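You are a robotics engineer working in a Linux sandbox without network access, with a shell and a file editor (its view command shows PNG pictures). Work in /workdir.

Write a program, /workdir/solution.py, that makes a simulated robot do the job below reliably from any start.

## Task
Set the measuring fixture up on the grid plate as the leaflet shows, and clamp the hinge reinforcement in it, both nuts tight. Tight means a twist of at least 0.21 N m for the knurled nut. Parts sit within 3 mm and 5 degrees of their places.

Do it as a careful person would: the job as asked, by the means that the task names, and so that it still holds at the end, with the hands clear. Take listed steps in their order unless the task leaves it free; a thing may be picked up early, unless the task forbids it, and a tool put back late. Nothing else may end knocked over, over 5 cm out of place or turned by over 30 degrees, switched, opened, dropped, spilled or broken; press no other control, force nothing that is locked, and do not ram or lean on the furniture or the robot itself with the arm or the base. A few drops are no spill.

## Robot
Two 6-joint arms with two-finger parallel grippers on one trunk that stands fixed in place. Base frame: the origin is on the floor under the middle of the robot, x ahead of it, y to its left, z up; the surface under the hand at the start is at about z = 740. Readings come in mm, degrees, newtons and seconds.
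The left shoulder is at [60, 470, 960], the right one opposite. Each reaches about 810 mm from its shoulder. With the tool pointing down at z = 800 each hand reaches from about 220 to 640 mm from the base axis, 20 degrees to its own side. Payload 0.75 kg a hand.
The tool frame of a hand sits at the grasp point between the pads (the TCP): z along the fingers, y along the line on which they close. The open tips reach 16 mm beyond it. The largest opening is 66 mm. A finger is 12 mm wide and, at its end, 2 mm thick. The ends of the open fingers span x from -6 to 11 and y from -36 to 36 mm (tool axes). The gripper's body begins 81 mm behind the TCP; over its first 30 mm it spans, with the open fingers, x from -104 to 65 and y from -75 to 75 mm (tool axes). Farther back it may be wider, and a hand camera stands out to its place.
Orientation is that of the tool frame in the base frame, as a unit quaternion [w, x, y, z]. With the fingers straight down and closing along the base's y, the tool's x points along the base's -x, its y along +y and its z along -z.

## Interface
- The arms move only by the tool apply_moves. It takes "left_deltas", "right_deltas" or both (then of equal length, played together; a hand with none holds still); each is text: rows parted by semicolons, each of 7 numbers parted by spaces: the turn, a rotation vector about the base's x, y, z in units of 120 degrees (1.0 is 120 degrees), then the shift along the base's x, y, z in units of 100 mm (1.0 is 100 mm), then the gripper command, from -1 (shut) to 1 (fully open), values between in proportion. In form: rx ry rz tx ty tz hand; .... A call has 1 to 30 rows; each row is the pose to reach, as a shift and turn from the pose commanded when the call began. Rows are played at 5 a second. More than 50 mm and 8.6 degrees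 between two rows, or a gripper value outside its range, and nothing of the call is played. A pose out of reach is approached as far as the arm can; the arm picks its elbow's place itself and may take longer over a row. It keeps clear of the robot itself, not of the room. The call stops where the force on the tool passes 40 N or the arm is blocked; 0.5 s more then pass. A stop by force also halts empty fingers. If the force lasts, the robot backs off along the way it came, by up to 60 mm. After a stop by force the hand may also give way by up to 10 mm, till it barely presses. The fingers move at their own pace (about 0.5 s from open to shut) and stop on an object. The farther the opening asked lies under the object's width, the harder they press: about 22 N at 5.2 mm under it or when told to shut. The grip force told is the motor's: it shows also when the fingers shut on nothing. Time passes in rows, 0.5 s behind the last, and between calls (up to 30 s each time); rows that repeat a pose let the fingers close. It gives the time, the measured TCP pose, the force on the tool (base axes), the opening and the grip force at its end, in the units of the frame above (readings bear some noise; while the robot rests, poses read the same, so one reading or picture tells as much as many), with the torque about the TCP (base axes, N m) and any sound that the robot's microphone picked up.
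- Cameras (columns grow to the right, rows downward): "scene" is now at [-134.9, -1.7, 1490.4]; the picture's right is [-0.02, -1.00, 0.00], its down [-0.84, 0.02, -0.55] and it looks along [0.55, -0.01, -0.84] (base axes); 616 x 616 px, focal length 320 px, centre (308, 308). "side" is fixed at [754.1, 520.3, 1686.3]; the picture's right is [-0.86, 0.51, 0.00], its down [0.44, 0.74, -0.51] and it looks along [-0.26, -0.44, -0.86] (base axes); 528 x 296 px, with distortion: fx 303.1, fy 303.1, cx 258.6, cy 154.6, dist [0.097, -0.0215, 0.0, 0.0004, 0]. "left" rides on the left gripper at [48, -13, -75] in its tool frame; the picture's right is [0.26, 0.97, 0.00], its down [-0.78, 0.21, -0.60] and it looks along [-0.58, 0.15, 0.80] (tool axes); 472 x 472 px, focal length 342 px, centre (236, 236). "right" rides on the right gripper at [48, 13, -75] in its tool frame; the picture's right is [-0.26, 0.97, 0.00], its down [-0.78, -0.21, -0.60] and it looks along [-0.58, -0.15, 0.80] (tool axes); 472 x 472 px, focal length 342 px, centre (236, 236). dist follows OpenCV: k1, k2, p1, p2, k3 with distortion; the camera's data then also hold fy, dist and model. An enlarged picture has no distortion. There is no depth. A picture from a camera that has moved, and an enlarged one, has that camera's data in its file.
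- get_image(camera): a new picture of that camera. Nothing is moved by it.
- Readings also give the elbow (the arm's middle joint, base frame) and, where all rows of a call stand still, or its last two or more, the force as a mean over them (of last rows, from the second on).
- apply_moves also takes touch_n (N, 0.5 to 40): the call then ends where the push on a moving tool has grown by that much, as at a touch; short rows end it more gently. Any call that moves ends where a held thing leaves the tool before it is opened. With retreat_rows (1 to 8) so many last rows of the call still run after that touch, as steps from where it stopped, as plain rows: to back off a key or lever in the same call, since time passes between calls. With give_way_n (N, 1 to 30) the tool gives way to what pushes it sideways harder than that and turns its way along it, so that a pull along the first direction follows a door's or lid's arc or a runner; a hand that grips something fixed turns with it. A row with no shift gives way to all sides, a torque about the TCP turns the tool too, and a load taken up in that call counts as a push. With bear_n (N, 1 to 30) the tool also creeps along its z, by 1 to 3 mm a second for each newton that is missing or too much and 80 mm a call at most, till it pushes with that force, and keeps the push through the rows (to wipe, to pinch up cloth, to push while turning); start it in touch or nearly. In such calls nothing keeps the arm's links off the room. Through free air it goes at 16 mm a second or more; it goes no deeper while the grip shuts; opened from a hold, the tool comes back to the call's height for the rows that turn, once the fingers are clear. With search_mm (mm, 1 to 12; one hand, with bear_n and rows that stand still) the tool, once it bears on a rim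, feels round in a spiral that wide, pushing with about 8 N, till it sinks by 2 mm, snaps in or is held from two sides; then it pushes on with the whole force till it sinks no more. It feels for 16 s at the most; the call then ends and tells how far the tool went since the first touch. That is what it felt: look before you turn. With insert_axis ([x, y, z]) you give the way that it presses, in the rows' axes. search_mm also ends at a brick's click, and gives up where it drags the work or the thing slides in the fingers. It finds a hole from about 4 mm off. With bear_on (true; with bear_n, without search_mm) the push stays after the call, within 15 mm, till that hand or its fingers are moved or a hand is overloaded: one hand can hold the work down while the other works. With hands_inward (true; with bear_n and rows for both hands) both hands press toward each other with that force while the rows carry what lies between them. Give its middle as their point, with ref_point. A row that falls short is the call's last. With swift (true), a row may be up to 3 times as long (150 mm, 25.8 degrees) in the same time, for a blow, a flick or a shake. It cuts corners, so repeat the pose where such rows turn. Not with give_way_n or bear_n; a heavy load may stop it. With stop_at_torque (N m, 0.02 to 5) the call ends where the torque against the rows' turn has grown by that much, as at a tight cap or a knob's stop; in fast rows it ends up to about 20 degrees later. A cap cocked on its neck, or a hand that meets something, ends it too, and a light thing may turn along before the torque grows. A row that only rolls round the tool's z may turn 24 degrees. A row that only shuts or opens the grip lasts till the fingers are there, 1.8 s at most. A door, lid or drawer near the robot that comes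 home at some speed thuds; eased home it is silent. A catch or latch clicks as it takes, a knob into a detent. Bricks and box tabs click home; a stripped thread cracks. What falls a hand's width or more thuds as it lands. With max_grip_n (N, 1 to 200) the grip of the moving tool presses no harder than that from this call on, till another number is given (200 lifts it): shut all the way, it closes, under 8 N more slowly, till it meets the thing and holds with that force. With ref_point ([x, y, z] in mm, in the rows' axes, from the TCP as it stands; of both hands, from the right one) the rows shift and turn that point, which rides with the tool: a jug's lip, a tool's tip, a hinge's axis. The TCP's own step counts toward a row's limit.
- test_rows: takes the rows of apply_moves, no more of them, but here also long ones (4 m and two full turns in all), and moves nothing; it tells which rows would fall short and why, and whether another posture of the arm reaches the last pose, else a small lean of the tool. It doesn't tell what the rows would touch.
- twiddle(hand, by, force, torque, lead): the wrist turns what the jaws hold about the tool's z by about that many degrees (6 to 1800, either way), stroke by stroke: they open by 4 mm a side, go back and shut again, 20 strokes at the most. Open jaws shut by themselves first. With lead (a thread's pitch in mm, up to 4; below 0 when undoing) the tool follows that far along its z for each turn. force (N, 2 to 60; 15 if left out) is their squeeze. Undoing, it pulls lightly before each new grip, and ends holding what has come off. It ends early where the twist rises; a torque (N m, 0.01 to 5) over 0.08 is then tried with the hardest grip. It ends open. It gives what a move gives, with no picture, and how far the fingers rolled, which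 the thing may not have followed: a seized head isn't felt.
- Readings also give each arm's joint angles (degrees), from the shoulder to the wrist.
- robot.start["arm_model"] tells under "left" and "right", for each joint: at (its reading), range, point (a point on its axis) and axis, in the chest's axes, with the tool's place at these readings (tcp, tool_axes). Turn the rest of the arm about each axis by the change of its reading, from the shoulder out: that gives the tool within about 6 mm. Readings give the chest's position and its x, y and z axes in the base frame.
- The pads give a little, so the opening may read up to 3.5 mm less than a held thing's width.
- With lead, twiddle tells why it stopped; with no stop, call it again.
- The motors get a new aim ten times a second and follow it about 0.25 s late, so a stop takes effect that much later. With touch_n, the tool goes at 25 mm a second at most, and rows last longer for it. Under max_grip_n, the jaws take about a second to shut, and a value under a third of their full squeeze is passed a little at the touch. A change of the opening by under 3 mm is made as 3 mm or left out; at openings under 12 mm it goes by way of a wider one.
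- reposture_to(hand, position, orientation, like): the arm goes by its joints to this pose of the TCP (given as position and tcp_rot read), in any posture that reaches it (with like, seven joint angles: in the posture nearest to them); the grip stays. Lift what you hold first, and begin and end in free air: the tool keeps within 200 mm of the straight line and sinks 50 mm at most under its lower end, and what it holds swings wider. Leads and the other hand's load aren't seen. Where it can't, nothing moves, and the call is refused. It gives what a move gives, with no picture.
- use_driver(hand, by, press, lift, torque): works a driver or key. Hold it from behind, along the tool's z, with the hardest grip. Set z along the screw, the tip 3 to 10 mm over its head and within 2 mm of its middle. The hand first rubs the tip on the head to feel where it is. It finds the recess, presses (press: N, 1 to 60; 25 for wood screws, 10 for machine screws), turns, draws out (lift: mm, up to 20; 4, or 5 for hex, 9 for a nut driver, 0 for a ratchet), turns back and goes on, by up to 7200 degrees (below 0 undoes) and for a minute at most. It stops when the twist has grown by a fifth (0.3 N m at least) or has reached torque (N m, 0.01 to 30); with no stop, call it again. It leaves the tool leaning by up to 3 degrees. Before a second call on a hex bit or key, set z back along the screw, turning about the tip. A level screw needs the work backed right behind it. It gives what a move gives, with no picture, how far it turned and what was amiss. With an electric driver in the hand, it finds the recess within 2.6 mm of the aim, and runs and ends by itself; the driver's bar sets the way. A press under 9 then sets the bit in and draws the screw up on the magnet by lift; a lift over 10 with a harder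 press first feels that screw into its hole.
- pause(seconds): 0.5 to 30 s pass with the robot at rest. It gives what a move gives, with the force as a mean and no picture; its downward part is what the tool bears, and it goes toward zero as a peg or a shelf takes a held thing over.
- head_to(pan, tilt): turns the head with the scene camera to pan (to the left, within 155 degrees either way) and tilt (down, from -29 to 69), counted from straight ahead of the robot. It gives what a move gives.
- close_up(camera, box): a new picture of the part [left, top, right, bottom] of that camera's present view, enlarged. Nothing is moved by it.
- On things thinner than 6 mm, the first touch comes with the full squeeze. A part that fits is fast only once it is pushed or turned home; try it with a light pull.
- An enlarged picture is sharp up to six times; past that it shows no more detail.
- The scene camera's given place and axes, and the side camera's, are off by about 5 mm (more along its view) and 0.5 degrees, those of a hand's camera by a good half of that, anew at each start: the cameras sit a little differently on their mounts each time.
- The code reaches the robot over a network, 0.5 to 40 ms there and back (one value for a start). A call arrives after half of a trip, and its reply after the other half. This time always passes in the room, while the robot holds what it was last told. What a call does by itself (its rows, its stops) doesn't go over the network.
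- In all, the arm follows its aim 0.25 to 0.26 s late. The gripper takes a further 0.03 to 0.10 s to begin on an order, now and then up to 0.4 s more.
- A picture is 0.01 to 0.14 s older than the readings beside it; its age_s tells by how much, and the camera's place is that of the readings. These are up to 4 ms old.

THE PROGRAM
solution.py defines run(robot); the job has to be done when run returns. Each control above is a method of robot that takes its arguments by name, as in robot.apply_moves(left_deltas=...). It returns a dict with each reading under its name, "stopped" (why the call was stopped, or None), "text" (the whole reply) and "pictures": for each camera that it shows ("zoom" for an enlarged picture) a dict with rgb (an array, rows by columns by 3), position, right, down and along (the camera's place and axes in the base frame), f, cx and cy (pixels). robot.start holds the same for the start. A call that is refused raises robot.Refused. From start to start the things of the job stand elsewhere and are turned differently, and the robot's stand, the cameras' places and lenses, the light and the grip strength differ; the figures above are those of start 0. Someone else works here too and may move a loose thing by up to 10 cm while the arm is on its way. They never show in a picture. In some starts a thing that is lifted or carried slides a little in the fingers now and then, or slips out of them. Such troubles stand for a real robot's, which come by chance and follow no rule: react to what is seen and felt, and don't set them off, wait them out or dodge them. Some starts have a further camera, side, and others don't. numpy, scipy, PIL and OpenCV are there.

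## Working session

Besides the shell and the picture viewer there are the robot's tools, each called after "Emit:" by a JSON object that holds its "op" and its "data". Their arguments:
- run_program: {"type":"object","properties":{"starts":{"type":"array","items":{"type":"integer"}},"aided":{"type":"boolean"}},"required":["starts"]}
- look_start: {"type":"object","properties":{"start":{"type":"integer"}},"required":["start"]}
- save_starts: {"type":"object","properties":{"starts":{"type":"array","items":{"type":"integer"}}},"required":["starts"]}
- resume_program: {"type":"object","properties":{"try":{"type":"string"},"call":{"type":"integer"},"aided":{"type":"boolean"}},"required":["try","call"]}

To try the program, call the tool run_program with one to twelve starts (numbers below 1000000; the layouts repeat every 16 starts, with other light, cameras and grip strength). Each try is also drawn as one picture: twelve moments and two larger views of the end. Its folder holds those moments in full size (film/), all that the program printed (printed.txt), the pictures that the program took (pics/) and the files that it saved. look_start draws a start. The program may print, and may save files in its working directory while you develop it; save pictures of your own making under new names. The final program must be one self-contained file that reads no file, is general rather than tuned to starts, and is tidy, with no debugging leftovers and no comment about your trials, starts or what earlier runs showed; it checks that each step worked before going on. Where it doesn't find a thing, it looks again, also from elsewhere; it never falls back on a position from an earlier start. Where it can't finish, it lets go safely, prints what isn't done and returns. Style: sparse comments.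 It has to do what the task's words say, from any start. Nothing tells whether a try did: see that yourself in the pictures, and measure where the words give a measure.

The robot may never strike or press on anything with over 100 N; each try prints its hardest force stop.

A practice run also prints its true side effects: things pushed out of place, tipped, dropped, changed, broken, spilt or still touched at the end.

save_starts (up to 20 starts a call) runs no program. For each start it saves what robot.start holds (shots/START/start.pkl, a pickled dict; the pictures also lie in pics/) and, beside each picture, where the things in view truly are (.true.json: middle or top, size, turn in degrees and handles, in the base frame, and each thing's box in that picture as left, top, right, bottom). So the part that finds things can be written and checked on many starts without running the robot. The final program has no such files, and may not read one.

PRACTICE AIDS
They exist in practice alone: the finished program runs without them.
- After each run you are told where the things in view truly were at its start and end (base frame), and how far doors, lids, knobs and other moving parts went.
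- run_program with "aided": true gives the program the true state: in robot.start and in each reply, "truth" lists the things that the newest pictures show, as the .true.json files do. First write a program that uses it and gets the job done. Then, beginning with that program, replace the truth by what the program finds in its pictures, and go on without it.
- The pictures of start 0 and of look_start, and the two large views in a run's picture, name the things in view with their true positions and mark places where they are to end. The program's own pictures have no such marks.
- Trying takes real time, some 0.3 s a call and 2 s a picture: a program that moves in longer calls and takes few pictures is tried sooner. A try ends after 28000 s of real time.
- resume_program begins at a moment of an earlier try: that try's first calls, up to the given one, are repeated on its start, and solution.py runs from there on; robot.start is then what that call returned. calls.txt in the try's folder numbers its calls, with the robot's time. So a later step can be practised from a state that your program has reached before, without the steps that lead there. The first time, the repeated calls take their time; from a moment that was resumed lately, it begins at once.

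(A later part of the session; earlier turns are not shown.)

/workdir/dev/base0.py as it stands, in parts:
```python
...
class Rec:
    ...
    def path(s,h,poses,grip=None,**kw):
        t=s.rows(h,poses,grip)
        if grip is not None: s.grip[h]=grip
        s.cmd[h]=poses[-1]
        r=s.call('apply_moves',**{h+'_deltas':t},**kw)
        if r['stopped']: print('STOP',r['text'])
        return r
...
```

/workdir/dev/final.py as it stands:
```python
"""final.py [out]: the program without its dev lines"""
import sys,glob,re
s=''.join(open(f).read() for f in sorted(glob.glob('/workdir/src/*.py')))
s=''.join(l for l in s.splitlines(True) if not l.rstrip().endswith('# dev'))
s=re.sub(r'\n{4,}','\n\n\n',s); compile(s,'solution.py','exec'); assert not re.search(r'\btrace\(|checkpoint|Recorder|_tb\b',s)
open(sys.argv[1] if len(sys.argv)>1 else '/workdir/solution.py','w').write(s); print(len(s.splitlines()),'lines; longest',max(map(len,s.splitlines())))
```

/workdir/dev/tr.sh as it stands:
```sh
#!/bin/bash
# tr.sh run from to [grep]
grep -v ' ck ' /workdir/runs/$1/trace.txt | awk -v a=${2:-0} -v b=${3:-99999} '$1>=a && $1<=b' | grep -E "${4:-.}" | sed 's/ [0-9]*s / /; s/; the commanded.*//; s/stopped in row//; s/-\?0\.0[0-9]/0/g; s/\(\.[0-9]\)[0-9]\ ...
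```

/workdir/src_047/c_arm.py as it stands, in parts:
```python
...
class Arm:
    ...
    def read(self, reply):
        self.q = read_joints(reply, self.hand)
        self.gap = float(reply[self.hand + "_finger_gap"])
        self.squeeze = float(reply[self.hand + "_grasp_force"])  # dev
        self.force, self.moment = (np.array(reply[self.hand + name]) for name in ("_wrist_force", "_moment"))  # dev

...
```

Emit:
{"op": "run_program", "data": {"starts": [2,13,9], "aided": true}}

```text
start 2: the program ran to its end; ended at 169 s after 105 calls; force stops 1, the hardest at 40 N; side effects: none; picture: runs/049_start2/film.png
truly, at the start (base frame, mm): short gold column middle [749.0, 346.0, 762.0], turned -12.0 degrees; locating pin middle [452.0, 515.0, 749.0], turned -172.0 degrees; short gold column middle [360.0, 295.0, 762.0], turned -90.0 degrees; rest pad middle [353.0, 412.0, 750.0], turned -76.0 degrees; tall blue column middle [324.0, 155.0, 772.0], turned -90.0 degrees; locating pin middle [568.0, 233.0, 757.0], turned -25.0 degrees; tall blue column middle [308.0, 222.0, 772.0], turned 164.0 degrees; rest pad middle [349.0, 371.0, 750.0], turned -153.0 degrees; reference sphere middle [547.0, 301.0, 751.0], turned -176.0 degrees; reference sphere middle [748.0, 288.0, 776.0], turned 117.0 degrees; hinge reinforcement middle [617.0, -255.0, 755.0], turned -147.0 degrees; short black spacer middle [551.0, -125.0, 761.0], turned 51.0 degrees; clamp finger middle [403.0, -167.0, 745.0], turned -165.0 degrees; long white spacer middle [499.0, -387.0, 771.0], turned 66.0 degrees; clamp finger middle [436.0, -343.0, 745.0], turned -17.0 degrees; knurled nut middle [350.0, -22.0, 748.0], turned -154.0 degrees
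truly, at the end (base frame, mm): short gold column middle [749.0, 346.0, 762.0], turned -12.0 degrees; locating pin middle [452.0, 515.0, 749.0], turned -172.0 degrees; short gold column middle [360.0, 295.0, 762.0], turned -90.0 degrees; rest pad middle [353.0, 412.0, 750.0], turned -76.0 degrees; tall blue column middle [324.0, 155.0, 772.0], turned -90.0 degrees; locating pin middle [568.0, 233.0, 757.0], turned -25.0 degrees; tall blue column middle [308.0, 222.0, 772.0], turned 164.0 degrees; rest pad middle [349.0, 371.0, 750.0], turned -153.0 degrees; reference sphere middle [547.0, 301.0, 751.0], turned -176.0 degrees; reference sphere middle [505.0, -55.0, 782.0], turned 66.0 degrees; hinge reinforcement middle [617.0, -255.0, 755.0], turned -147.0 degrees; short black spacer middle [551.0, -125.0, 761.0], turned 51.0 degrees; clamp finger middle [403.0, -167.0, 745.0], turned -165.0 degrees; long white spacer middle [499.0, -387.0, 771.0], turned 66.0 degrees; clamp finger middle [436.0, -343.0, 745.0], turned -17.0 degrees; knurled nut middle [398.0, -52.0, 748.0], turned -159.0 degrees

start 13: the program ran to its end; ended at 161 s after 96 calls; force stops 0; side effects: none; picture: runs/049_start13/film.png
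truly, at the start (base frame, mm): short gold column middle [520.0, 416.0, 762.0], turned 35.0 degrees; locating pin middle [358.0, 202.0, 749.0], turned 88.0 degrees; short gold column middle [331.0, 342.0, 762.0], turned 61.0 degrees; rest pad middle [449.0, 243.0, 750.0], turned -47.0 degrees; tall blue column middle [499.0, 252.0, 751.0], turned -4.0 degrees; locating pin middle [701.0, 401.0, 757.0], turned 115.0 degrees; tall blue column middle [471.0, 512.0, 772.0], turned -33.0 degrees; rest pad middle [658.0, 193.0, 750.0], turned -31.0 degrees; reference sphere middle [565.0, 497.0, 776.0], turned 30.0 degrees; reference sphere middle [516.0, 508.0, 776.0], turned 103.0 degrees; hinge reinforcement middle [634.0, -326.0, 755.0], turned 172.0 degrees; short black spacer middle [418.0, -138.0, 761.0], turned 98.0 degrees; clamp finger middle [533.0, -189.0, 745.0], turned 38.0 degrees; long white spacer middle [353.0, 30.0, 771.0], turned -59.0 degrees; clamp finger middle [284.0, -81.0, 745.0], turned 122.0 degrees; knurled nut middle [509.0, -434.0, 748.0], turned 0.0 degrees
truly, at the end (base frame, mm): short gold column middle [520.0, 416.0, 762.0], turned 35.0 degrees; locating pin middle [358.0, 202.0, 749.0], turned 88.0 degrees; short gold column middle [331.0, 342.0, 762.0], turned 61.0 degrees; rest pad middle [449.0, 243.0, 750.0], turned -47.0 degrees; tall blue column middle [499.0, 252.0, 751.0], turned -4.0 degrees; locating pin middle [701.0, 401.0, 757.0], turned 115.0 degrees; tall blue column middle [471.0, 512.0, 772.0], turned -33.0 degrees; rest pad middle [658.0, 193.0, 750.0], turned -31.0 degrees; reference sphere middle [565.0, 497.0, 776.0], turned 30.0 degrees; reference sphere middle [516.0, 508.0, 776.0], turned 103.0 degrees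; hinge reinforcement middle [634.0, -326.0, 755.0], turned 172.0 degrees; short black spacer middle [418.0, -138.0, 761.0], turned 98.0 degrees; clamp finger middle [533.0, -189.0, 745.0], turned 38.0 degrees; long white spacer middle [452.0, -250.0, 771.0], turned 140.0 degrees; clamp finger middle [284.0, -81.0, 745.0], turned 122.0 degrees; knurled nut middle [509.0, -434.0, 748.0], turned 0.0 degrees

start 9: the program ran to its end; ended at 118 s after 82 calls; force stops 0; side effects: none; picture: runs/049_start9/film.png
truly, at the start (base frame, mm): short gold column middle [266.0, 361.0, 762.0], turned 75.0 degrees; locating pin middle [479.0, 145.0, 757.0], turned 49.0 degrees; short gold column middle [410.0, 152.0, 762.0], turned -116.0 degrees; rest pad middle [696.0, 294.0, 750.0], turned 157.0 degrees; tall blue column middle [785.0, 306.0, 772.0], turned -24.0 degrees; locating pin middle [670.0, 70.0, 757.0], turned -28.0 degrees; tall blue column middle [366.0, 246.0, 772.0], turned -104.0 degrees; rest pad middle [566.0, 421.0, 750.0], turned 88.0 degrees; reference sphere middle [517.0, 251.0, 776.0], turned -122.0 degrees; reference sphere middle [619.0, 396.0, 751.0], turned -178.0 degrees; hinge reinforcement middle [705.0, -381.0, 755.0], turned 58.0 degrees; short black spacer middle [337.0, -156.0, 761.0], turned -11.0 degrees; clamp finger middle [338.0, -475.0, 745.0], turned 100.0 degrees; long white spacer middle [554.0, -323.0, 771.0], turned 5.0 degrees; clamp finger middle [372.0, -425.0, 745.0], turned -93.0 degrees; knurled nut middle [269.0, -170.0, 748.0], turned 117.0 degrees
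truly, at the end (base frame, mm): short gold column middle [266.0, 361.0, 762.0], turned 75.0 degrees; locating pin middle [479.0, 145.0, 757.0], turned 49.0 degrees; short gold column middle [410.0, 152.0, 762.0], turned -116.0 degrees; rest pad middle [696.0, 294.0, 750.0], turned 157.0 degrees; tall blue column middle [785.0, 306.0, 772.0], turned -24.0 degrees; locating pin middle [670.0, 70.0, 757.0], turned -28.0 degrees; tall blue column middle [366.0, 246.0, 772.0], turned -104.0 degrees; rest pad middle [566.0, 421.0, 750.0], turned 88.0 degrees; reference sphere middle [518.0, 250.0, 776.0], turned -122.0 degrees; reference sphere middle [619.0, 396.0, 751.0], turned -178.0 degrees; hinge reinforcement middle [705.0, -381.0, 755.0], turned 58.0 degrees; short black spacer middle [337.0, -156.0, 761.0], turned -11.0 degrees; clamp finger middle [338.0, -475.0, 745.0], turned 100.0 degrees; long white spacer middle [554.0, -323.0, 771.0], turned 5.0 degrees; clamp finger middle [372.0, -425.0, 745.0], turned -93.0 degrees; knurled nut middle [269.0, -170.0, 748.0], turned 117.0 degrees
```

```bash
cd /workdir; for s in 2 13 9; do echo $s; dev/tr.sh 049_start$s 60 999 | head -24; done
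```

```text
2
61 look [0.5 -0.2 -0.1] 0.1 0.7
64 look [0 0 -0.2] -0.3 0.6
66 settle [-0.8 0.8 -0.9]
68 settle [-0.2 0.1 -0.3]
70 grasp [19.0 0.3 28.7] 23.2 32.8
73 in hand 0.6 [-0.3 -0.1 -0.4] [-1.0 -0.3 1.0]
73 span (14.00)
76 in hand 0.6 [-0.1 0 0.2] [0 0.2 0]
78 settle [0 1.1 0]
80 settle [0.2 0.4 0]
82 STOP  2 (left hand): the force on the tool passed its limit at 40 N (the readings are from after the stop)
86 in hand 0.6 [0 0 0] [0 0 0]
88 in hand 0.6 [0.1 0 -0.2] [0 -0.3 0]
90 settle [-1.9 0.8 0]
92 settle [-0.6 -0.4 0]
95 enter [0 0 0] [-1.0 0.1 -5.1] 0.3 0.7
96 in hand 0.6 [0.2 0 -0.1] [0 -0.8 0.1]
98 home [-1.1 0.4 -0.2] 0.9 0 [-6.7 7.3 6.3]
101 look [-0.6 0.8 -0.2] 0.2 0.6
105 AFTER ([402 -53.1 748] [459 -255 748])
13
62 look [0.3 0.5 0.2] 0.5 0.7
65 look [0 -0.2 0.4] -0.7 0.7
67 settle [0.4 0.5 0.1]
69 grasp [-1.4 -0.4 19.2] 18.0 33.4
72 in hand 0.5 [-0.4 0.4 -0.8] [0.1 -0.4 0]
72 span (27.26)
75 in hand 0.8 [-0.1 0 0.3] [0 0 0]
77 settle [-1.6 -0.2 0]
79 settle [-0.3 0 0]
83 in hand 0.8 [0 0 -0.1] [0 0 0]
85 in hand 0.7 [-0.2 0 0.3] [0 0.1 0]
88 down [1.9 0.6 0.8] 0.4 4.7
92 look [-1.2 -1.0 0] 0.2 0.6
96 AFTER ([630 -119 748] [509 -436 748])
9
61 look [-0.1 0.1 0.3] 0.5 0.7
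64 look [0.2 -0.2 0.4] 0.5 0.7
66 settle [0.5 -1.0 0.3]
68 settle [0 -1.0 0.2]
70 grasp [9.6 -0.8 34.8] 23.2 32.8
73 in hand 0.7 [2.6 0 5.1] [0.9 0 -0.3]
73 span (0)
75 in hand 0.7 [0 0 0.2] [0 0 0]
78 down [2.8 -1.7 0.7] 0.7 3.9
82 look [1.4 -1.3 0.4] 0 0.7
82 TROUBLE the reference sphere slid in the hand
82 AFTER ([485 146 757] [676 71.0 756])
```

```bash
cd /workdir; python3 dev/final.py; python3 dev/lint2.py solution.py; wc -l solution.py; grep -nE 'trace|checkpoint|Recorder|# dev|_tb|open\(' solution.py; grep -nE '^\s*#' solution.py | grep -v -- '-----' | head -20; sed -n 1,30p solution.py; awk 'length>130' solution.py | wc -l; cp solution.py final_050.py
```

```text
2849 lines; longest 131
unused in edges {'eye'}
attrs never read set()
2849 solution.py
241:# In the plate's frame x points away from the robot; GRID[row, column], from the near left hole.
1027:# Log colour against the plate's grey (red over green, blue over green, brightness), and its scatter.
"""Sets up the measuring fixture on the grid plate and clamps the hinge reinforcement in it."""
import collections
import contextlib
import copy
import functools
import itertools
from dataclasses import dataclass

import cv2
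import numpy as np
from scipy.optimize import least_squares
from scipy.spatial import ConvexHull
from scipy.spatial.transform import Rotation

cv2.setNumThreads(1)

# ---------------------------------------------------------------- geometry (mm, degrees)

UP = np.array([0.0, 0.0, 1.0])
DOWN = np.diag([-1.0, 1.0, -1.0])
TABLE = 740.0


def rx(deg):
    c, s = np.cos(np.radians(deg)), np.sin(np.radians(deg))
    return np.array([[1, 0, 0], [0, c, -s], [0, s, c]])


def ry(deg):
    c, s = np.cos(np.radians(deg)), np.sin(np.radians(deg))
1
```

Emit:
{"op": "run_program", "data": {"starts": [68,69,70,71,72,73,74,75,76,77,78,79]}}

```text
start 68: the program ran to its end; ended at 2008 s after 1191 calls; force stops 1, the hardest at 40 N; side effects: none; picture: runs/050_start68/film.png
truly, at the start (base frame, mm): short gold column middle [350.0, 186.0, 762.0], turned -73.0 degrees; locating pin middle [422.0, 358.0, 757.0], turned 78.0 degrees; short gold column middle [285.0, 149.0, 762.0], turned 173.0 degrees; rest pad middle [689.0, 399.0, 750.0], turned -43.0 degrees; tall blue column middle [470.0, 571.0, 772.0], turned -116.0 degrees; locating pin middle [648.0, 164.0, 757.0], turned 163.0 degrees; tall blue column middle [513.0, 324.0, 751.0], turned -77.0 degrees; rest pad middle [512.0, 519.0, 750.0], turned 119.0 degrees; reference sphere middle [275.0, 457.0, 776.0], turned 150.0 degrees; reference sphere middle [363.0, 448.0, 776.0], turned 17.0 degrees; hinge reinforcement middle [716.0, -296.0, 755.0], turned -123.0 degrees; short black spacer middle [546.0, -200.0, 761.0], turned -115.0 degrees; clamp finger middle [357.0, -278.0, 745.0], turned -114.0 degrees; long white spacer middle [699.0, 107.0, 771.0], turned -33.0 degrees; clamp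 finger middle [563.0, -380.0, 745.0], turned -161.0 degrees; knurled nut middle [328.0, -412.0, 748.0], turned 154.0 degrees
truly, at the end (base frame, mm): short gold column middle [555.0, 145.0, 768.0], turned -93.0 degrees; locating pin middle [505.0, 145.0, 796.0], turned 38.0 degrees; short gold column middle [505.0, 145.0, 768.0], turned -176.0 degrees; rest pad middle [555.0, -5.0, 810.0], turned -92.0 degrees; tall blue column middle [505.0, -5.0, 778.0], turned -115.0 degrees; locating pin middle [505.0, -5.0, 816.0], turned 114.0 degrees; tall blue column middle [555.0, -5.0, 778.0], turned 32.0 degrees; rest pad middle [555.0, 145.0, 790.0], turned 89.0 degrees; reference sphere middle [455.0, 195.0, 782.0], turned 111.0 degrees; reference sphere middle [455.0, -55.0, 782.0], turned 177.0 degrees; hinge reinforcement middle [530.0, 69.0, 815.0], turned -90.0 degrees; short black spacer middle [605.0, 145.0, 781.0], turned -55.0 degrees; clamp finger middle [582.0, 144.0, 807.0], turned -90.0 degrees; long white spacer middle [604.0, -5.0, 791.0], turned -26.0 degrees; clamp finger middle [582.0, -5.0, 827.0], turned -91.0 degrees; knurled nut middle [605.0, -5.0, 840.0], turned 45.0 degrees
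The fixture is set up and the hinge reinforcement is clamped.

start 69: the program ran to its end; ended at 1991 s after 1237 calls; force stops 9, the hardest at 40 N; side effects: none; picture: runs/050_start69/film.png
truly, at the start (base frame, mm): short gold column middle [418.0, 409.0, 762.0], turned 129.0 degrees; locating pin middle [503.0, 372.0, 757.0], turned -22.0 degrees; short gold column middle [523.0, 318.0, 762.0], turned -23.0 degrees; rest pad middle [504.0, 182.0, 750.0], turned -174.0 degrees; tall blue column middle [703.0, 172.0, 772.0], turned 22.0 degrees; locating pin middle [656.0, 122.0, 757.0], turned 27.0 degrees; tall blue column middle [400.0, 251.0, 772.0], turned -44.0 degrees; rest pad middle [719.0, 328.0, 750.0], turned 20.0 degrees; reference sphere middle [375.0, 82.0, 776.0], turned 55.0 degrees; reference sphere middle [632.0, 377.0, 776.0], turned -19.0 degrees; hinge reinforcement middle [631.0, -307.0, 755.0], turned -85.0 degrees; short black spacer middle [487.0, -381.0, 761.0], turned 51.0 degrees; clamp finger middle [287.0, -127.0, 745.0], turned 154.0 degrees; long white spacer middle [295.0, -313.0, 771.0], turned 116.0 degrees; clamp finger middle [502.0, -298.0, 745.0], turned 159.0 degrees; knurled nut middle [681.0, -501.0, 748.0], turned 52.0 degrees
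truly, at the end (base frame, mm): short gold column middle [555.0, 45.0, 768.0], turned -110.0 degrees; locating pin middle [504.0, 45.0, 796.0], turned -82.0 degrees; short gold column middle [505.0, 45.0, 768.0], turned -34.0 degrees; rest pad middle [555.0, -104.0, 810.0], turned 155.0 degrees; tall blue column middle [555.0, -105.0, 778.0], turned 3.0 degrees; locating pin middle [505.0, -105.0, 816.0], turned 30.0 degrees; tall blue column middle [505.0, -105.0, 778.0], turned 165.0 degrees; rest pad middle [555.0, 45.0, 790.0], turned -9.0 degrees; reference sphere middle [455.0, -155.0, 782.0], turned 15.0 degrees; reference sphere middle [455.0, 95.0, 782.0], turned -49.0 degrees; hinge reinforcement middle [529.0, -29.0, 815.0], turned -90.0 degrees; short black spacer middle [605.0, 45.0, 781.0], turned 160.0 degrees; clamp finger middle [583.0, 44.0, 807.0], turned -89.0 degrees; long white spacer middle [605.0, -105.0, 791.0], turned -94.0 degrees; clamp finger middle [583.0, -105.0, 827.0], turned -91.0 degrees; knurled nut middle [605.0, -105.0, 840.0], turned 68.0 degrees
The fixture is set up and the hinge reinforcement is clamped.

start 70: the program ran to its end; ended at 2049 s after 1228 calls; force stops 0; side effects: none; picture: runs/050_start70/film.png
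truly, at the start (base frame, mm): short gold column middle [512.0, 262.0, 762.0], turned -139.0 degrees; locating pin middle [502.0, 426.0, 757.0], turned 91.0 degrees; short gold column middle [332.0, 437.0, 762.0], turned -156.0 degrees; rest pad middle [358.0, 352.0, 750.0], turned 117.0 degrees; tall blue column middle [393.0, 452.0, 772.0], turned 66.0 degrees; locating pin middle [372.0, 303.0, 757.0], turned 155.0 degrees; tall blue column middle [706.0, 260.0, 772.0], turned -133.0 degrees; rest pad middle [678.0, 211.0, 750.0], turned -112.0 degrees; reference sphere middle [454.0, 553.0, 776.0], turned 34.0 degrees; reference sphere middle [463.0, 230.0, 776.0], turned -114.0 degrees; hinge reinforcement middle [660.0, -259.0, 755.0], turned 93.0 degrees; short black spacer middle [305.0, -225.0, 761.0], turned -102.0 degrees; clamp finger middle [524.0, -381.0, 745.0], turned 104.0 degrees; long white spacer middle [683.0, -108.0, 771.0], turned -105.0 degrees; clamp finger middle [337.0, -17.0, 745.0], turned 23.0 degrees; knurled nut middle [350.0, 85.0, 748.0], turned -45.0 degrees
truly, at the end (base frame, mm): short gold column middle [505.0, 145.0, 768.0], turned -169.0 degrees; locating pin middle [505.0, 145.0, 796.0], turned 151.0 degrees; short gold column middle [555.0, 145.0, 768.0], turned -107.0 degrees; rest pad middle [555.0, 145.0, 790.0], turned 48.0 degrees; tall blue column middle [505.0, -5.0, 778.0], turned 176.0 degrees; locating pin middle [505.0, -5.0, 816.0], turned -83.0 degrees; tall blue column middle [555.0, -5.0, 778.0], turned -152.0 degrees; rest pad middle [555.0, -5.0, 810.0], turned -112.0 degrees; reference sphere middle [455.0, 195.0, 782.0], turned -46.0 degrees; reference sphere middle [455.0, -55.0, 782.0], turned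 -64.0 degrees; hinge reinforcement middle [530.0, 69.0, 815.0], turned -90.0 degrees; short black spacer middle [604.0, 145.0, 781.0], turned -103.0 degrees; clamp finger middle [581.0, -5.0, 827.0], turned -90.0 degrees; long white spacer middle [606.0, -5.0, 791.0], turned -105.0 degrees; clamp finger middle [581.0, 146.0, 807.0], turned -91.0 degrees; knurled nut middle [605.0, 145.0, 820.0], turned 21.0 degrees
The fixture is set up and the hinge reinforcement is clamped.

start 71: the program ran to its end; ended at 1862 s after 1015 calls; force stops 0; side effects: none; picture: runs/050_start71/film.png
truly, at the start (base frame, mm): short gold column middle [583.0, 333.0, 762.0], turned 53.0 degrees; locating pin middle [404.0, 155.0, 757.0], turned 178.0 degrees; short gold column middle [369.0, -181.0, 762.0], turned 138.0 degrees; rest pad middle [701.0, 249.0, 750.0], turned -106.0 degrees; tall blue column middle [556.0, 70.0, 772.0], turned -27.0 degrees; locating pin middle [408.0, -77.0, 757.0], turned -143.0 degrees; tall blue column middle [326.0, -40.0, 772.0], turned 150.0 degrees; rest pad middle [400.0, 323.0, 750.0], turned 42.0 degrees; reference sphere middle [682.0, -97.0, 776.0], turned 131.0 degrees; reference sphere middle [306.0, 209.0, 776.0], turned 143.0 degrees; hinge reinforcement middle [621.0, -490.0, 755.0], turned 106.0 degrees; short black spacer middle [485.0, -617.0, 761.0], turned 39.0 degrees; clamp finger middle [351.0, -269.0, 745.0], turned -17.0 degrees; long white spacer middle [401.0, -335.0, 771.0], turned -33.0 degrees; clamp finger middle [421.0, -498.0, 745.0], turned 51.0 degrees; knurled nut middle [606.0, -318.0, 748.0], turned -148.0 degrees
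truly, at the end (base frame, mm): short gold column middle [555.0, -55.0, 768.0], turned 95.0 degrees; short gold column middle [505.0, -55.0, 768.0], turned 98.0 degrees; tall blue column middle [505.0, -205.0, 778.0], turned -124.0 degrees; locating pin middle [505.0, -205.0, 816.0], turned -155.0 degrees; tall blue column middle [555.0, -205.0, 778.0], turned 120.0 degrees; reference sphere middle [455.0, -255.0, 782.0], turned -120.0 degrees; reference sphere middle [455.0, -5.0, 782.0], turned -177.0 degrees; hinge reinforcement middle [530.0, -131.0, 815.0], turned -90.0 degrees; short black spacer middle [605.0, -55.0, 781.0], turned -1.0 degrees; clamp finger middle [583.0, -56.0, 807.0], turned -90.0 degrees; long white spacer middle [605.0, -205.0, 791.0], turned 18.0 degrees; clamp finger middle [582.0, -205.0, 827.0], turned -90.0 degrees; knurled nut middle [605.0, -55.0, 820.0], turned 169.0 degrees; knurled nut middle [605.0, -205.0, 840.0], turned 118.0 degrees
The fixture is set up and the hinge reinforcement is clamped.

start 72: the program ran to its end; ended at 1983 s after 1181 calls; force stops 0; side effects: none; picture: runs/050_start72/film.png
truly, at the start (base frame, mm): short gold column middle [355.0, 161.0, 762.0], turned 157.0 degrees; locating pin middle [417.0, 187.0, 757.0], turned -32.0 degrees; short gold column middle [398.0, 275.0, 762.0], turned -169.0 degrees; rest pad middle [439.0, 231.0, 750.0], turned -128.0 degrees; tall blue column middle [434.0, 504.0, 772.0], turned -84.0 degrees; locating pin middle [369.0, 74.0, 757.0], turned 124.0 degrees; tall blue column middle [715.0, 310.0, 772.0], turned 103.0 degrees; rest pad middle [397.0, -16.0, 750.0], turned 93.0 degrees; reference sphere middle [720.0, 360.0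, 776.0], turned 116.0 degrees; reference sphere middle [536.0, 439.0, 776.0], turned 98.0 degrees; hinge reinforcement middle [598.0, -294.0, 755.0], turned -72.0 degrees; short black spacer middle [552.0, -103.0, 761.0], turned 166.0 degrees; clamp finger middle [330.0, -25.0, 745.0], turned 121.0 degrees; long white spacer middle [231.0, -236.0, 771.0], turned 13.0 degrees; clamp finger middle [318.0, -137.0, 745.0], turned 173.0 degrees; knurled nut middle [401.0, -342.0, 748.0], turned -152.0 degrees
truly, at the end (base frame, mm): short gold column middle [505.0, 145.0, 768.0], turned 167.0 degrees; locating pin middle [505.0, 145.0, 796.0], turned -62.0 degrees; short gold column middle [555.0, 145.0, 768.0], turned 151.0 degrees; rest pad middle [555.0, 145.0, 790.0], turned -96.0 degrees; tall blue column middle [505.0, -5.0, 778.0], turned 15.0 degrees; locating pin middle [505.0, -5.0, 816.0], turned 114.0 degrees; tall blue column middle [555.0, -5.0, 778.0], turned 82.0 degrees; rest pad middle [555.0, -5.0, 810.0], turned 75.0 degrees; reference sphere middle [455.0, -55.0, 782.0], turned 76.0 degrees; reference sphere middle [455.0, 195.0, 782.0], turned 68.0 degrees; hinge reinforcement middle [530.0, 70.0, 815.0], turned -90.0 degrees; short black spacer middle [605.0, 146.0, 781.0], turned 176.0 degrees; clamp finger middle [582.0, 145.0, 807.0], turned -90.0 degrees; long white spacer middle [605.0, -5.0, 791.0], turned -157.0 degrees; clamp finger middle [582.0, -5.0, 827.0], turned -91.0 degrees; knurled nut middle [605.0, -5.0, 840.0], turned -24.0 degrees
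The fixture is set up and the hinge reinforcement is clamped.

start 73: the program ran to its end; ended at 858 s after 723 calls; force stops 0; side effects: none; picture: runs/050_start73/film.png
truly, at the start (base frame, mm): short gold column middle [266.0, 361.0, 762.0], turned 75.0 degrees; locating pin middle [479.0, 145.0, 757.0], turned 49.0 degrees; short gold column middle [410.0, 152.0, 762.0], turned -116.0 degrees; rest pad middle [696.0, 294.0, 750.0], turned 157.0 degrees; tall blue column middle [785.0, 306.0, 772.0], turned -24.0 degrees; locating pin middle [670.0, 70.0, 757.0], turned -28.0 degrees; tall blue column middle [366.0, 246.0, 772.0], turned -104.0 degrees; rest pad middle [566.0, 421.0, 750.0], turned 88.0 degrees; reference sphere middle [517.0, 251.0, 776.0], turned -122.0 degrees; reference sphere middle [619.0, 396.0, 751.0], turned -178.0 degrees; hinge reinforcement middle [705.0, -381.0, 755.0], turned 58.0 degrees; short black spacer middle [337.0, -156.0, 761.0], turned -11.0 degrees; clamp finger middle [338.0, -475.0, 745.0], turned 100.0 degrees; long white spacer middle [554.0, -323.0, 771.0], turned 5.0 degrees; clamp finger middle [372.0, -425.0, 745.0], turned -93.0 degrees; knurled nut middle [269.0, -170.0, 748.0], turned 117.0 degrees
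truly, at the end (base frame, mm): short gold column middle [555.0, 45.0, 768.0], turned -135.0 degrees; short gold column middle [505.0, 45.0, 768.0], turned -136.0 degrees; tall blue column middle [505.0, -105.0, 778.0], turned -43.0 degrees; locating pin middle [643.0, 129.0, 749.0], turned 170.0 degrees; tall blue column middle [555.0, -105.0, 778.0], turned -104.0 degrees; reference sphere middle [505.0, 95.0, 782.0], turned -133.0 degrees; reference sphere middle [619.0, 396.0, 751.0], turned -178.0 degrees; hinge reinforcement middle [705.0, -381.0, 755.0], turned 58.0 degrees; short black spacer middle [337.0, -156.0, 761.0], turned -11.0 degrees; clamp finger middle [338.0, -475.0, 745.0], turned 100.0 degrees; long white spacer middle [554.0, -323.0, 771.0], turned 5.0 degrees; clamp finger middle [372.0, -425.0, 745.0], turned -93.0 degrees; knurled nut middle [269.0, -170.0, 748.0], turned 117.0 degrees; knurled nut middle [556.0, -497.0, 748.0], turned -98.0 degrees; pin holder middle [460.0, 270.0, 751.0], turned -90.0 degrees
Not done: the right locating pin is not in its place.
Not done: the left black spacer is not in its place.
Not done: the right white spacer is not in its place.
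Not done: the hinge reinforcement is not in its place.
Not done: the left clamp finger is not in its place.
Not done: the right clamp finger is not in its place.
Not done: the left knurled nut is not in its place.
Not done: the right knurled nut is not in its place.
Not done: the left reference sphere is not in its place.
Not done: the right reference sphere is not in its place.
The last trouble: no way was found to take the locating pin.

start 74: the program ran to its end; ended at 1982 s after 1218 calls; force stops 0; side effects: none; picture: runs/050_start74/film.png
truly, at the start (base frame, mm): short gold column middle [393.0, 181.0, 762.0], turned -122.0 degrees; locating pin middle [484.0, 533.0, 757.0], turned -169.0 degrees; short gold column middle [681.0, 176.0, 762.0], turned -30.0 degrees; rest pad middle [679.0, 478.0, 750.0], turned 150.0 degrees; tall blue column middle [281.0, 367.0, 772.0], turned -116.0 degrees; locating pin middle [358.0, 277.0, 757.0], turned 100.0 degrees; tall blue column middle [676.0, 212.0, 751.0], turned -78.0 degrees; rest pad middle [497.0, 487.0, 750.0], turned -86.0 degrees; reference sphere middle [547.0, 514.0, 776.0], turned -175.0 degrees; reference sphere middle [732.0, 369.0, 776.0], turned -109.0 degrees; hinge reinforcement middle [733.0, -243.0, 755.0], turned 160.0 degrees; short black spacer middle [341.0, -45.0, 761.0], turned -54.0 degrees; clamp finger middle [488.0, -268.0, 745.0], turned 105.0 degrees; long white spacer middle [554.0, -290.0, 771.0], turned -130.0 degrees; clamp finger middle [376.0, -233.0, 745.0], turned -125.0 degrees; knurled nut middle [478.0, -116.0, 748.0], turned -102.0 degrees
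truly, at the end (base frame, mm): short gold column middle [555.0, 145.0, 768.0], turned -111.0 degrees; locating pin middle [505.0, 145.0, 796.0], turned 140.0 degrees; short gold column middle [505.0, 145.0, 768.0], turned -110.0 degrees; rest pad middle [554.0, -5.0, 810.0], turned 90.0 degrees; tall blue column middle [555.0, -5.0, 778.0], turned 57.0 degrees; locating pin middle [505.0, -5.0, 816.0], turned -125.0 degrees; tall blue column middle [505.0, -5.0, 778.0], turned 30.0 degrees; rest pad middle [555.0, 145.0, 790.0], turned -136.0 degrees; reference sphere middle [455.0, 195.0, 782.0], turned 154.0 degrees; reference sphere middle [455.0, -55.0, 782.0], turned -140.0 degrees; hinge reinforcement middle [530.0, 70.0, 815.0], turned -90.0 degrees; short black spacer middle [604.0, 145.0, 781.0], turned -26.0 degrees; clamp finger middle [583.0, -6.0, 827.0], turned -90.0 degrees; long white spacer middle [606.0, -5.0, 791.0], turned -31.0 degrees; clamp finger middle [582.0, 145.0, 807.0], turned -90.0 degrees; knurled nut middle [605.0, -5.0, 840.0], turned -11.0 degrees
The fixture is set up and the hinge reinforcement is clamped.

start 75: the program ran to its end; ended at 1868 s after 1071 calls; force stops 1, the hardest at 40 N; side effects: none; picture: runs/050_start75/film.png
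truly, at the start (base frame, mm): short gold column middle [671.0, 314.0, 762.0], turned 149.0 degrees; locating pin middle [401.0, 75.0, 757.0], turned 137.0 degrees; short gold column middle [514.0, 274.0, 762.0], turned -118.0 degrees; rest pad middle [499.0, 134.0, 750.0], turned 118.0 degrees; tall blue column middle [346.0, 61.0, 772.0], turned -130.0 degrees; locating pin middle [414.0, 189.0, 757.0], turned -2.0 degrees; tall blue column middle [667.0, -153.0, 751.0], turned 102.0 degrees; rest pad middle [364.0, 194.0, 750.0], turned -167.0 degrees; reference sphere middle [683.0, 76.0, 776.0], turned -142.0 degrees; reference sphere middle [394.0, -44.0, 776.0], turned 68.0 degrees; hinge reinforcement middle [735.0, -505.0, 755.0], turned 72.0 degrees; short black spacer middle [495.0, -603.0, 761.0], turned 13.0 degrees; clamp finger middle [466.0, -498.0, 745.0], turned -128.0 degrees; long white spacer middle [541.0, -394.0, 771.0], turned 62.0 degrees; clamp finger middle [633.0, -439.0, 745.0], turned 2.0 degrees; knurled nut middle [591.0, -355.0, 748.0], turned -104.0 degrees
truly, at the end (base frame, mm): short gold column middle [555.0, -55.0, 768.0], turned 70.0 degrees; locating pin middle [505.0, -205.0, 816.0], turned 107.0 degrees; short gold column middle [505.0, -55.0, 768.0], turned -48.0 degrees; rest pad middle [555.0, -205.0, 810.0], turned 19.0 degrees; tall blue column middle [555.0, -205.0, 778.0], turned -161.0 degrees; locating pin middle [506.0, -55.0, 796.0], turned -103.0 degrees; tall blue column middle [505.0, -205.0, 778.0], turned -109.0 degrees; rest pad middle [555.0, -55.0, 790.0], turned 63.0 degrees; reference sphere middle [455.0, -5.0, 782.0], turned 158.0 degrees; reference sphere middle [455.0, -255.0, 782.0],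 turned 48.0 degrees; hinge reinforcement middle [531.0, -130.0, 815.0], turned -90.0 degrees; short black spacer middle [605.0, -55.0, 781.0], turned -28.0 degrees; clamp finger middle [582.0, -206.0, 827.0], turned -90.0 degrees; long white spacer middle [605.0, -206.0, 791.0], turned 81.0 degrees; clamp finger middle [582.0, -55.0, 807.0], turned -91.0 degrees; knurled nut middle [605.0, -205.0, 840.0], turned -64.0 degrees
The fixture is set up and the hinge reinforcement is clamped.

start 76: the program ran to its end; ended at 1951 s after 1128 calls; force stops 1, the hardest at 40 N; side effects: none; picture: runs/050_start76/film.png
truly, at the start (base frame, mm): short gold column middle [743.0, 401.0, 762.0], turned -72.0 degrees; locating pin middle [423.0, 152.0, 757.0], turned 122.0 degrees; short gold column middle [371.0, 108.0, 751.0], turned -89.0 degrees; rest pad middle [497.0, 268.0, 750.0], turned 44.0 degrees; tall blue column middle [267.0, 183.0, 772.0], turned 84.0 degrees; locating pin middle [363.0, 46.0, 757.0], turned -116.0 degrees; tall blue column middle [576.0, 432.0, 772.0], turned 48.0 degrees; rest pad middle [397.0, 391.0, 750.0], turned -95.0 degrees; reference sphere middle [394.0, 342.0, 776.0], turned 12.0 degrees; reference sphere middle [670.0, 114.0, 776.0], turned -146.0 degrees; hinge reinforcement middle [631.0, -262.0, 755.0], turned 101.0 degrees; short black spacer middle [371.0, -186.0, 761.0], turned 23.0 degrees; clamp finger middle [314.0, -235.0, 745.0], turned -82.0 degrees; long white spacer middle [430.0, -311.0, 771.0], turned -163.0 degrees; clamp finger middle [561.0, -444.0, 745.0], turned 81.0 degrees; knurled nut middle [485.0, -302.0, 748.0], turned 158.0 degrees
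truly, at the end (base frame, mm): short gold column middle [555.0, 45.0, 768.0], turned -91.0 degrees; locating pin middle [505.0, 45.0, 796.0], turned 163.0 degrees; short gold column middle [505.0, 45.0, 768.0], turned -171.0 degrees; tall blue column middle [555.0, -105.0, 778.0], turned -21.0 degrees; locating pin middle [505.0, -105.0, 816.0], turned -136.0 degrees; tall blue column middle [505.0, -105.0, 778.0], turned 90.0 degrees; reference sphere middle [455.0, 95.0, 782.0], turned -8.0 degrees; reference sphere middle [455.0, -155.0, 782.0], turned -156.0 degrees; hinge reinforcement middle [530.0, -31.0, 815.0], turned -90.0 degrees; short black spacer middle [605.0, 46.0, 781.0], turned 83.0 degrees; clamp finger middle [582.0, -105.0, 827.0], turned -90.0 degrees; long white spacer middle [605.0, -104.0, 791.0], turned -75.0 degrees; clamp finger middle [581.0, 46.0, 807.0], turned -91.0 degrees; knurled nut middle [605.0, 45.0, 820.0], turned 60.0 degrees; knurled nut middle [605.0, -105.0, 840.0], turned 46.0 degrees; pin holder middle [460.0, 270.0, 751.0], turned -90.0 degrees
The fixture is set up and the hinge reinforcement is clamped.

start 77: the program ran to its end; ended at 2823 s after 1714 calls; force stops 1, the hardest at 40 N; side effects: none; picture: runs/050_start77/film.png
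truly, at the start (base frame, mm): short gold column middle [520.0, 416.0, 762.0], turned 35.0 degrees; locating pin middle [358.0, 202.0, 749.0], turned 89.0 degrees; short gold column middle [330.0, 342.0, 762.0], turned 61.0 degrees; rest pad middle [449.0, 243.0, 750.0], turned -47.0 degrees; tall blue column middle [499.0, 252.0, 751.0], turned -4.0 degrees; locating pin middle [701.0, 401.0, 757.0], turned 115.0 degrees; tall blue column middle [471.0, 512.0, 772.0], turned -33.0 degrees; rest pad middle [658.0, 193.0, 750.0], turned -31.0 degrees; reference sphere middle [565.0, 497.0, 776.0], turned 30.0 degrees; reference sphere middle [516.0, 508.0, 776.0], turned 103.0 degrees; hinge reinforcement middle [634.0, -326.0, 755.0], turned 172.0 degrees; short black spacer middle [418.0, -138.0, 761.0], turned 98.0 degrees; clamp finger middle [533.0, -189.0, 745.0], turned 38.0 degrees; long white spacer middle [353.0, 30.0, 771.0], turned -59.0 degrees; clamp finger middle [284.0, -81.0, 745.0], turned 122.0 degrees; knurled nut middle [656.0, -171.0, 748.0], turned 170.0 degrees
truly, at the end (base frame, mm): short gold column middle [555.0, 145.0, 768.0], turned 4.0 degrees; locating pin middle [505.0, 145.0, 796.0], turned 63.0 degrees; short gold column middle [505.0, 145.0, 768.0], turned 56.0 degrees; rest pad middle [554.0, 145.0, 790.0], turned -77.0 degrees; tall blue column middle [555.0, -5.0, 778.0], turned 166.0 degrees; locating pin middle [505.0, -5.0, 816.0], turned -166.0 degrees; tall blue column middle [505.0, -5.0, 778.0], turned -9.0 degrees; rest pad middle [555.0, -5.0, 810.0], turned -38.0 degrees; reference sphere middle [455.0, -55.0, 782.0], turned -60.0 degrees; reference sphere middle [455.0, 195.0, 782.0], turned 73.0 degrees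; hinge reinforcement middle [530.0, 70.0, 815.0], turned -90.0 degrees; clamp finger middle [582.0, -5.0, 827.0], turned -90.0 degrees; long white spacer middle [605.0, -5.0, 791.0], turned -20.0 degrees; clamp finger middle [581.0, 146.0, 807.0], turned -91.0 degrees; knurled nut middle [605.0, 145.0, 820.0], turned 93.0 degrees; knurled nut middle [605.0, -5.0, 840.0], turned -167.0 degrees
The fixture is set up and the hinge reinforcement is clamped.

start 78: the program ran to its end; ended at 2125 s after 1294 calls; force stops 0; side effects: none; picture: runs/050_start78/film.png
truly, at the start (base frame, mm): short gold column middle [389.0, 71.0, 762.0], turned -16.0 degrees; locating pin middle [626.0, 363.0, 757.0], turned 68.0 degrees; short gold column middle [370.0, -23.0, 762.0], turned -18.0 degrees; rest pad middle [482.0, 368.0, 750.0], turned -165.0 degrees; tall blue column middle [737.0, 171.0, 772.0], turned 93.0 degrees; locating pin middle [506.0, -5.0, 766.0], turned -172.0 degrees; tall blue column middle [637.0, 98.0, 772.0], turned -27.0 degrees; rest pad middle [395.0, -170.0, 750.0], turned 34.0 degrees; reference sphere middle [760.0, 218.0, 776.0], turned 102.0 degrees; reference sphere middle [403.0, 294.0, 776.0], turned -69.0 degrees; hinge reinforcement middle [671.0, -448.0, 755.0], turned 62.0 degrees; short black spacer middle [628.0, -284.0, 761.0], turned 110.0 degrees; clamp finger middle [445.0, -381.0, 745.0], turned -135.0 degrees; long white spacer middle [401.0, -126.0, 771.0], turned 61.0 degrees; clamp finger middle [542.0, -347.0, 745.0], turned -145.0 degrees; knurled nut middle [303.0, -139.0, 748.0], turned -90.0 degrees
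truly, at the end (base frame, mm): short gold column middle [555.0, -5.0, 768.0], turned -15.0 degrees; locating pin middle [505.0, -5.0, 796.0], turned 9.0 degrees; short gold column middle [505.0, -5.0, 768.0], turned -49.0 degrees; rest pad middle [555.0, -5.0, 790.0], turned -96.0 degrees; tall blue column middle [505.0, -155.0, 778.0], turned 42.0 degrees; locating pin middle [505.0, -155.0, 816.0], turned -153.0 degrees; tall blue column middle [555.0, -155.0, 778.0], turned -87.0 degrees; rest pad middle [555.0, -155.0, 810.0], turned -143.0 degrees; reference sphere middle [455.0, -205.0, 782.0], turned 102.0 degrees; reference sphere middle [455.0, 45.0, 782.0], turned -90.0 degrees; hinge reinforcement middle [530.0, -81.0, 815.0], turned -90.0 degrees; short black spacer middle [605.0, -6.0, 781.0], turned 78.0 degrees; clamp finger middle [582.0, -156.0, 827.0], turned -90.0 degrees; long white spacer middle [605.0, -155.0, 791.0], turned 132.0 degrees; clamp finger middle [582.0, -5.0, 807.0], turned -91.0 degrees; knurled nut middle [605.0, -5.0, 820.0], turned 132.0 degrees
The fixture is set up and the hinge reinforcement is clamped.

start 79: the program ran to its end; ended at 2009 s after 1201 calls; force stops 0; side effects: none; picture: runs/050_start79/film.png
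truly, at the start (base frame, mm): short gold column middle [289.0, 102.0, 762.0], turned -33.0 degrees; locating pin middle [389.0, 105.0, 757.0], turned -80.0 degrees; short gold column middle [378.0, 15.0, 762.0], turned 59.0 degrees; rest pad middle [676.0, 204.0, 750.0], turned -110.0 degrees; tall blue column middle [620.0, 310.0, 772.0], turned -5.0 degrees; locating pin middle [350.0, -29.0, 757.0], turned 70.0 degrees; tall blue column middle [503.0, 314.0, 772.0], turned 86.0 degrees; rest pad middle [584.0, 57.0, 750.0], turned -65.0 degrees; reference sphere middle [312.0, 258.0, 776.0], turned -92.0 degrees; reference sphere middle [478.0, 43.0, 776.0], turned 178.0 degrees; hinge reinforcement middle [669.0, -484.0, 755.0], turned -66.0 degrees; short black spacer middle [333.0, -564.0, 761.0], turned 160.0 degrees; clamp finger middle [460.0, -344.0, 745.0], turned -32.0 degrees; long white spacer middle [344.0, -156.0, 771.0], turned -40.0 degrees; clamp finger middle [325.0, -280.0, 745.0], turned 86.0 degrees; knurled nut middle [670.0, -299.0, 748.0], turned 85.0 degrees
truly, at the end (base frame, mm): short gold column middle [555.0, -55.0, 768.0], turned -80.0 degrees; locating pin middle [506.0, -55.0, 796.0], turned -103.0 degrees; short gold column middle [505.0, -55.0, 768.0], turned 34.0 degrees; rest pad middle [554.0, -55.0, 790.0], turned 74.0 degrees; tall blue column middle [555.0, -205.0, 778.0], turned -85.0 degrees; locating pin middle [506.0, -205.0, 816.0], turned 58.0 degrees; tall blue column middle [505.0, -205.0, 778.0], turned -52.0 degrees; rest pad middle [555.0, -205.0, 810.0], turned -86.0 degrees; reference sphere middle [455.0, -5.0, 782.0], turned -53.0 degrees; reference sphere middle [455.0, -255.0, 782.0], turned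 -132.0 degrees; hinge reinforcement middle [531.0, -131.0, 815.0], turned -90.0 degrees; short black spacer middle [604.0, -55.0, 781.0], turned 20.0 degrees; clamp finger middle [582.0, -204.0, 827.0], turned -91.0 degrees; long white spacer middle [605.0, -204.0, 791.0], turned -61.0 degrees; clamp finger middle [582.0, -56.0, 807.0], turned -91.0 degrees; knurled nut middle [605.0, -205.0, 840.0], turned 123.0 degrees
The fixture is set up and the hinge reinforcement is clamped.
```

```bash
cd /workdir; ls runs/050_start73 runs/050_start73/film | head -30; ls runs/050_start73/pics | wc -l; python3 - <<'E'
import cv2,numpy as np,glob
ims=[]
for s in range(68,80):
    im=cv2.imread('/workdir/runs/050_start%d/film.png'%s)
    f=sorted(glob.glob('/workdir/runs/050_start%d/film/*'%s))
    if s==68: print(f[-4:],[cv2.imread(x).shape for x in f[-4:]])
E
sed -n '400,723p' runs/050_start73/calls.txt | cut -c1-110 | sed -n 1,12p
```

```text
runs/050_start73:
calls.txt
film
film.png
pics
printed.txt
solution.py

runs/050_start73/film:
00_0s.png
01_39s.png
02_67s.png
03_114s.png
04_143s.png
05_202s.png
06_259s.png
07_372s.png
08_463s.png
09_650s.png
10_761s.png
11_858s.png
650
['/workdir/runs/050_start68/film/08_1059s.png', '/workdir/runs/050_start68/film/09_1381s.png', '/workdir/runs/050_start68/film/10_1700s.png', '/workdir/runs/050_start68/film/11_2008s.png'] [(400, 640, 3), (400, 640, 3), (400, 640, 3), (400, 640, 3)]
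400 484.8 s close_up
401 494.6 s apply_moves
402 494.6 s close_up
403 495.6 s apply_moves
404 496.7 s apply_moves
405 496.8 s close_up
406 497.8 s apply_moves
407 498.9 s apply_moves
408 499.8 s apply_moves
409 501.6 s apply_moves
410 502.5 s apply_moves
411 503.8 s apply_moves
```

View /workdir/runs/050_start73/film.png

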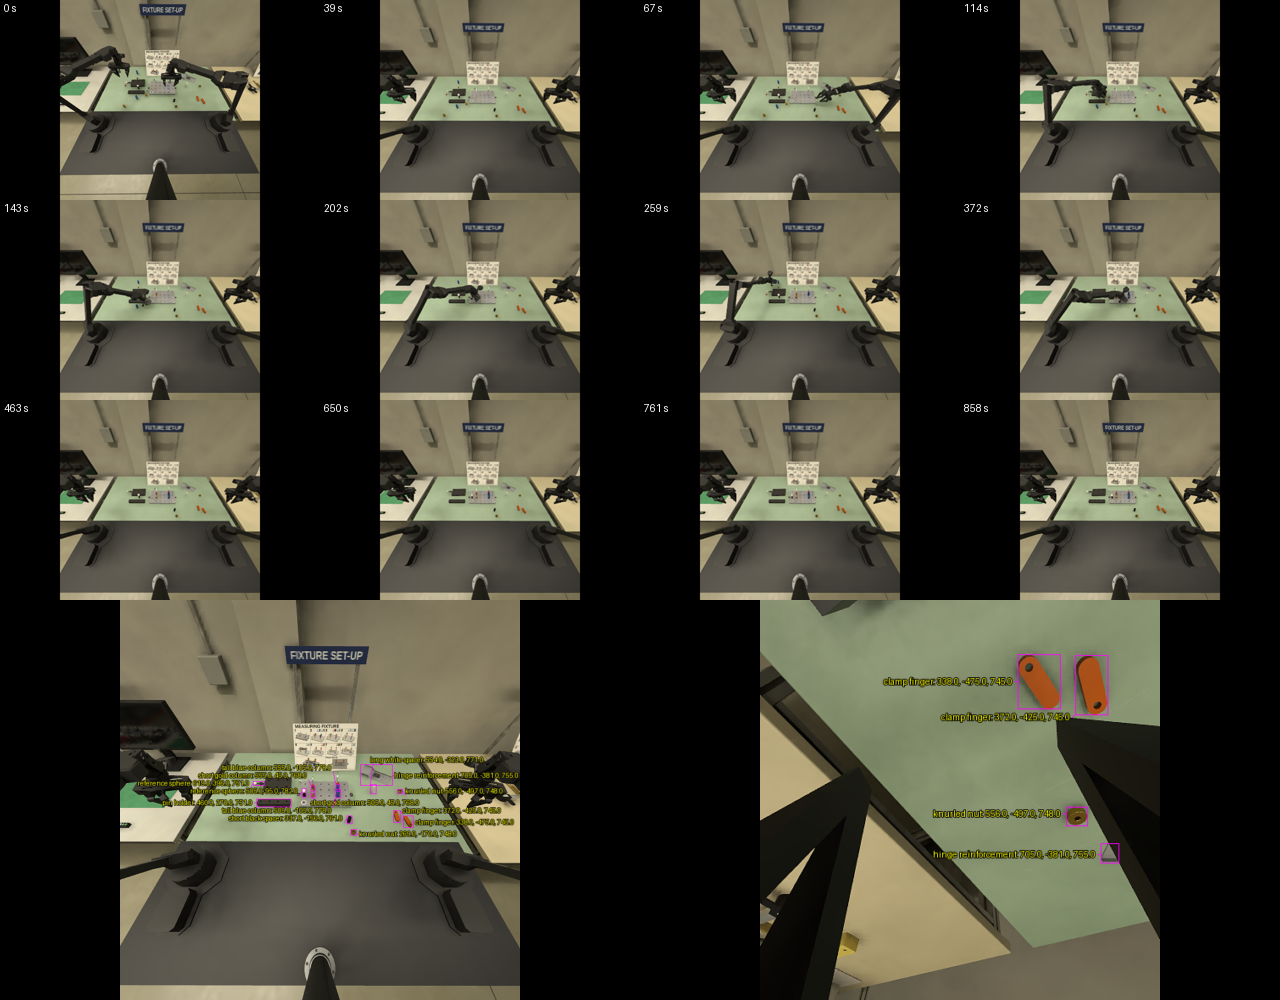

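```bash
cd /workdir; ls runs/050_start73/pics | grep png | sed -n '1,8p' | tr '\n' ' '; echo; python3 - <<'E'
import cv2,numpy as np,glob,os,json
d='/workdir/runs/050_start73/'
calls=[l.split() for l in open(d+'calls.txt') if l[0].isdigit()]
pc=[int(c[0]) for c in calls if c[-1] in('close_up','get_image')]
fs=sorted(glob.glob(d+'pics/*.png'),key=lambda f:int(os.path.basename(f).split('_')[0]))
print(len(pc),len(fs),[os.path.basename(f) for f in fs[-6:]])
print(open(fs[-3][:-4]+'.json').read()[:400])
E
```

```text
000_left.png 000_right.png 000_scene.png 000_side.png 004_scene.png 005_zoom.png 006_zoom.png 007_zoom.png 
321 325 ['763_zoom.png', '765_zoom.png', '768_zoom.png', '769_zoom.png', '770_zoom.png', '772_zoom.png']
{"position": [-127.7, 0.0, 1499.4], "right": [0.0006, -1.0, 0.0], "down": [-0.7659, -0.0004, -0.643], "along": [0.643, 0.0004, -0.7659], "f": 1097.8, "cx": 306.7, "cy": 304.0, "age_s": 0.014}
```

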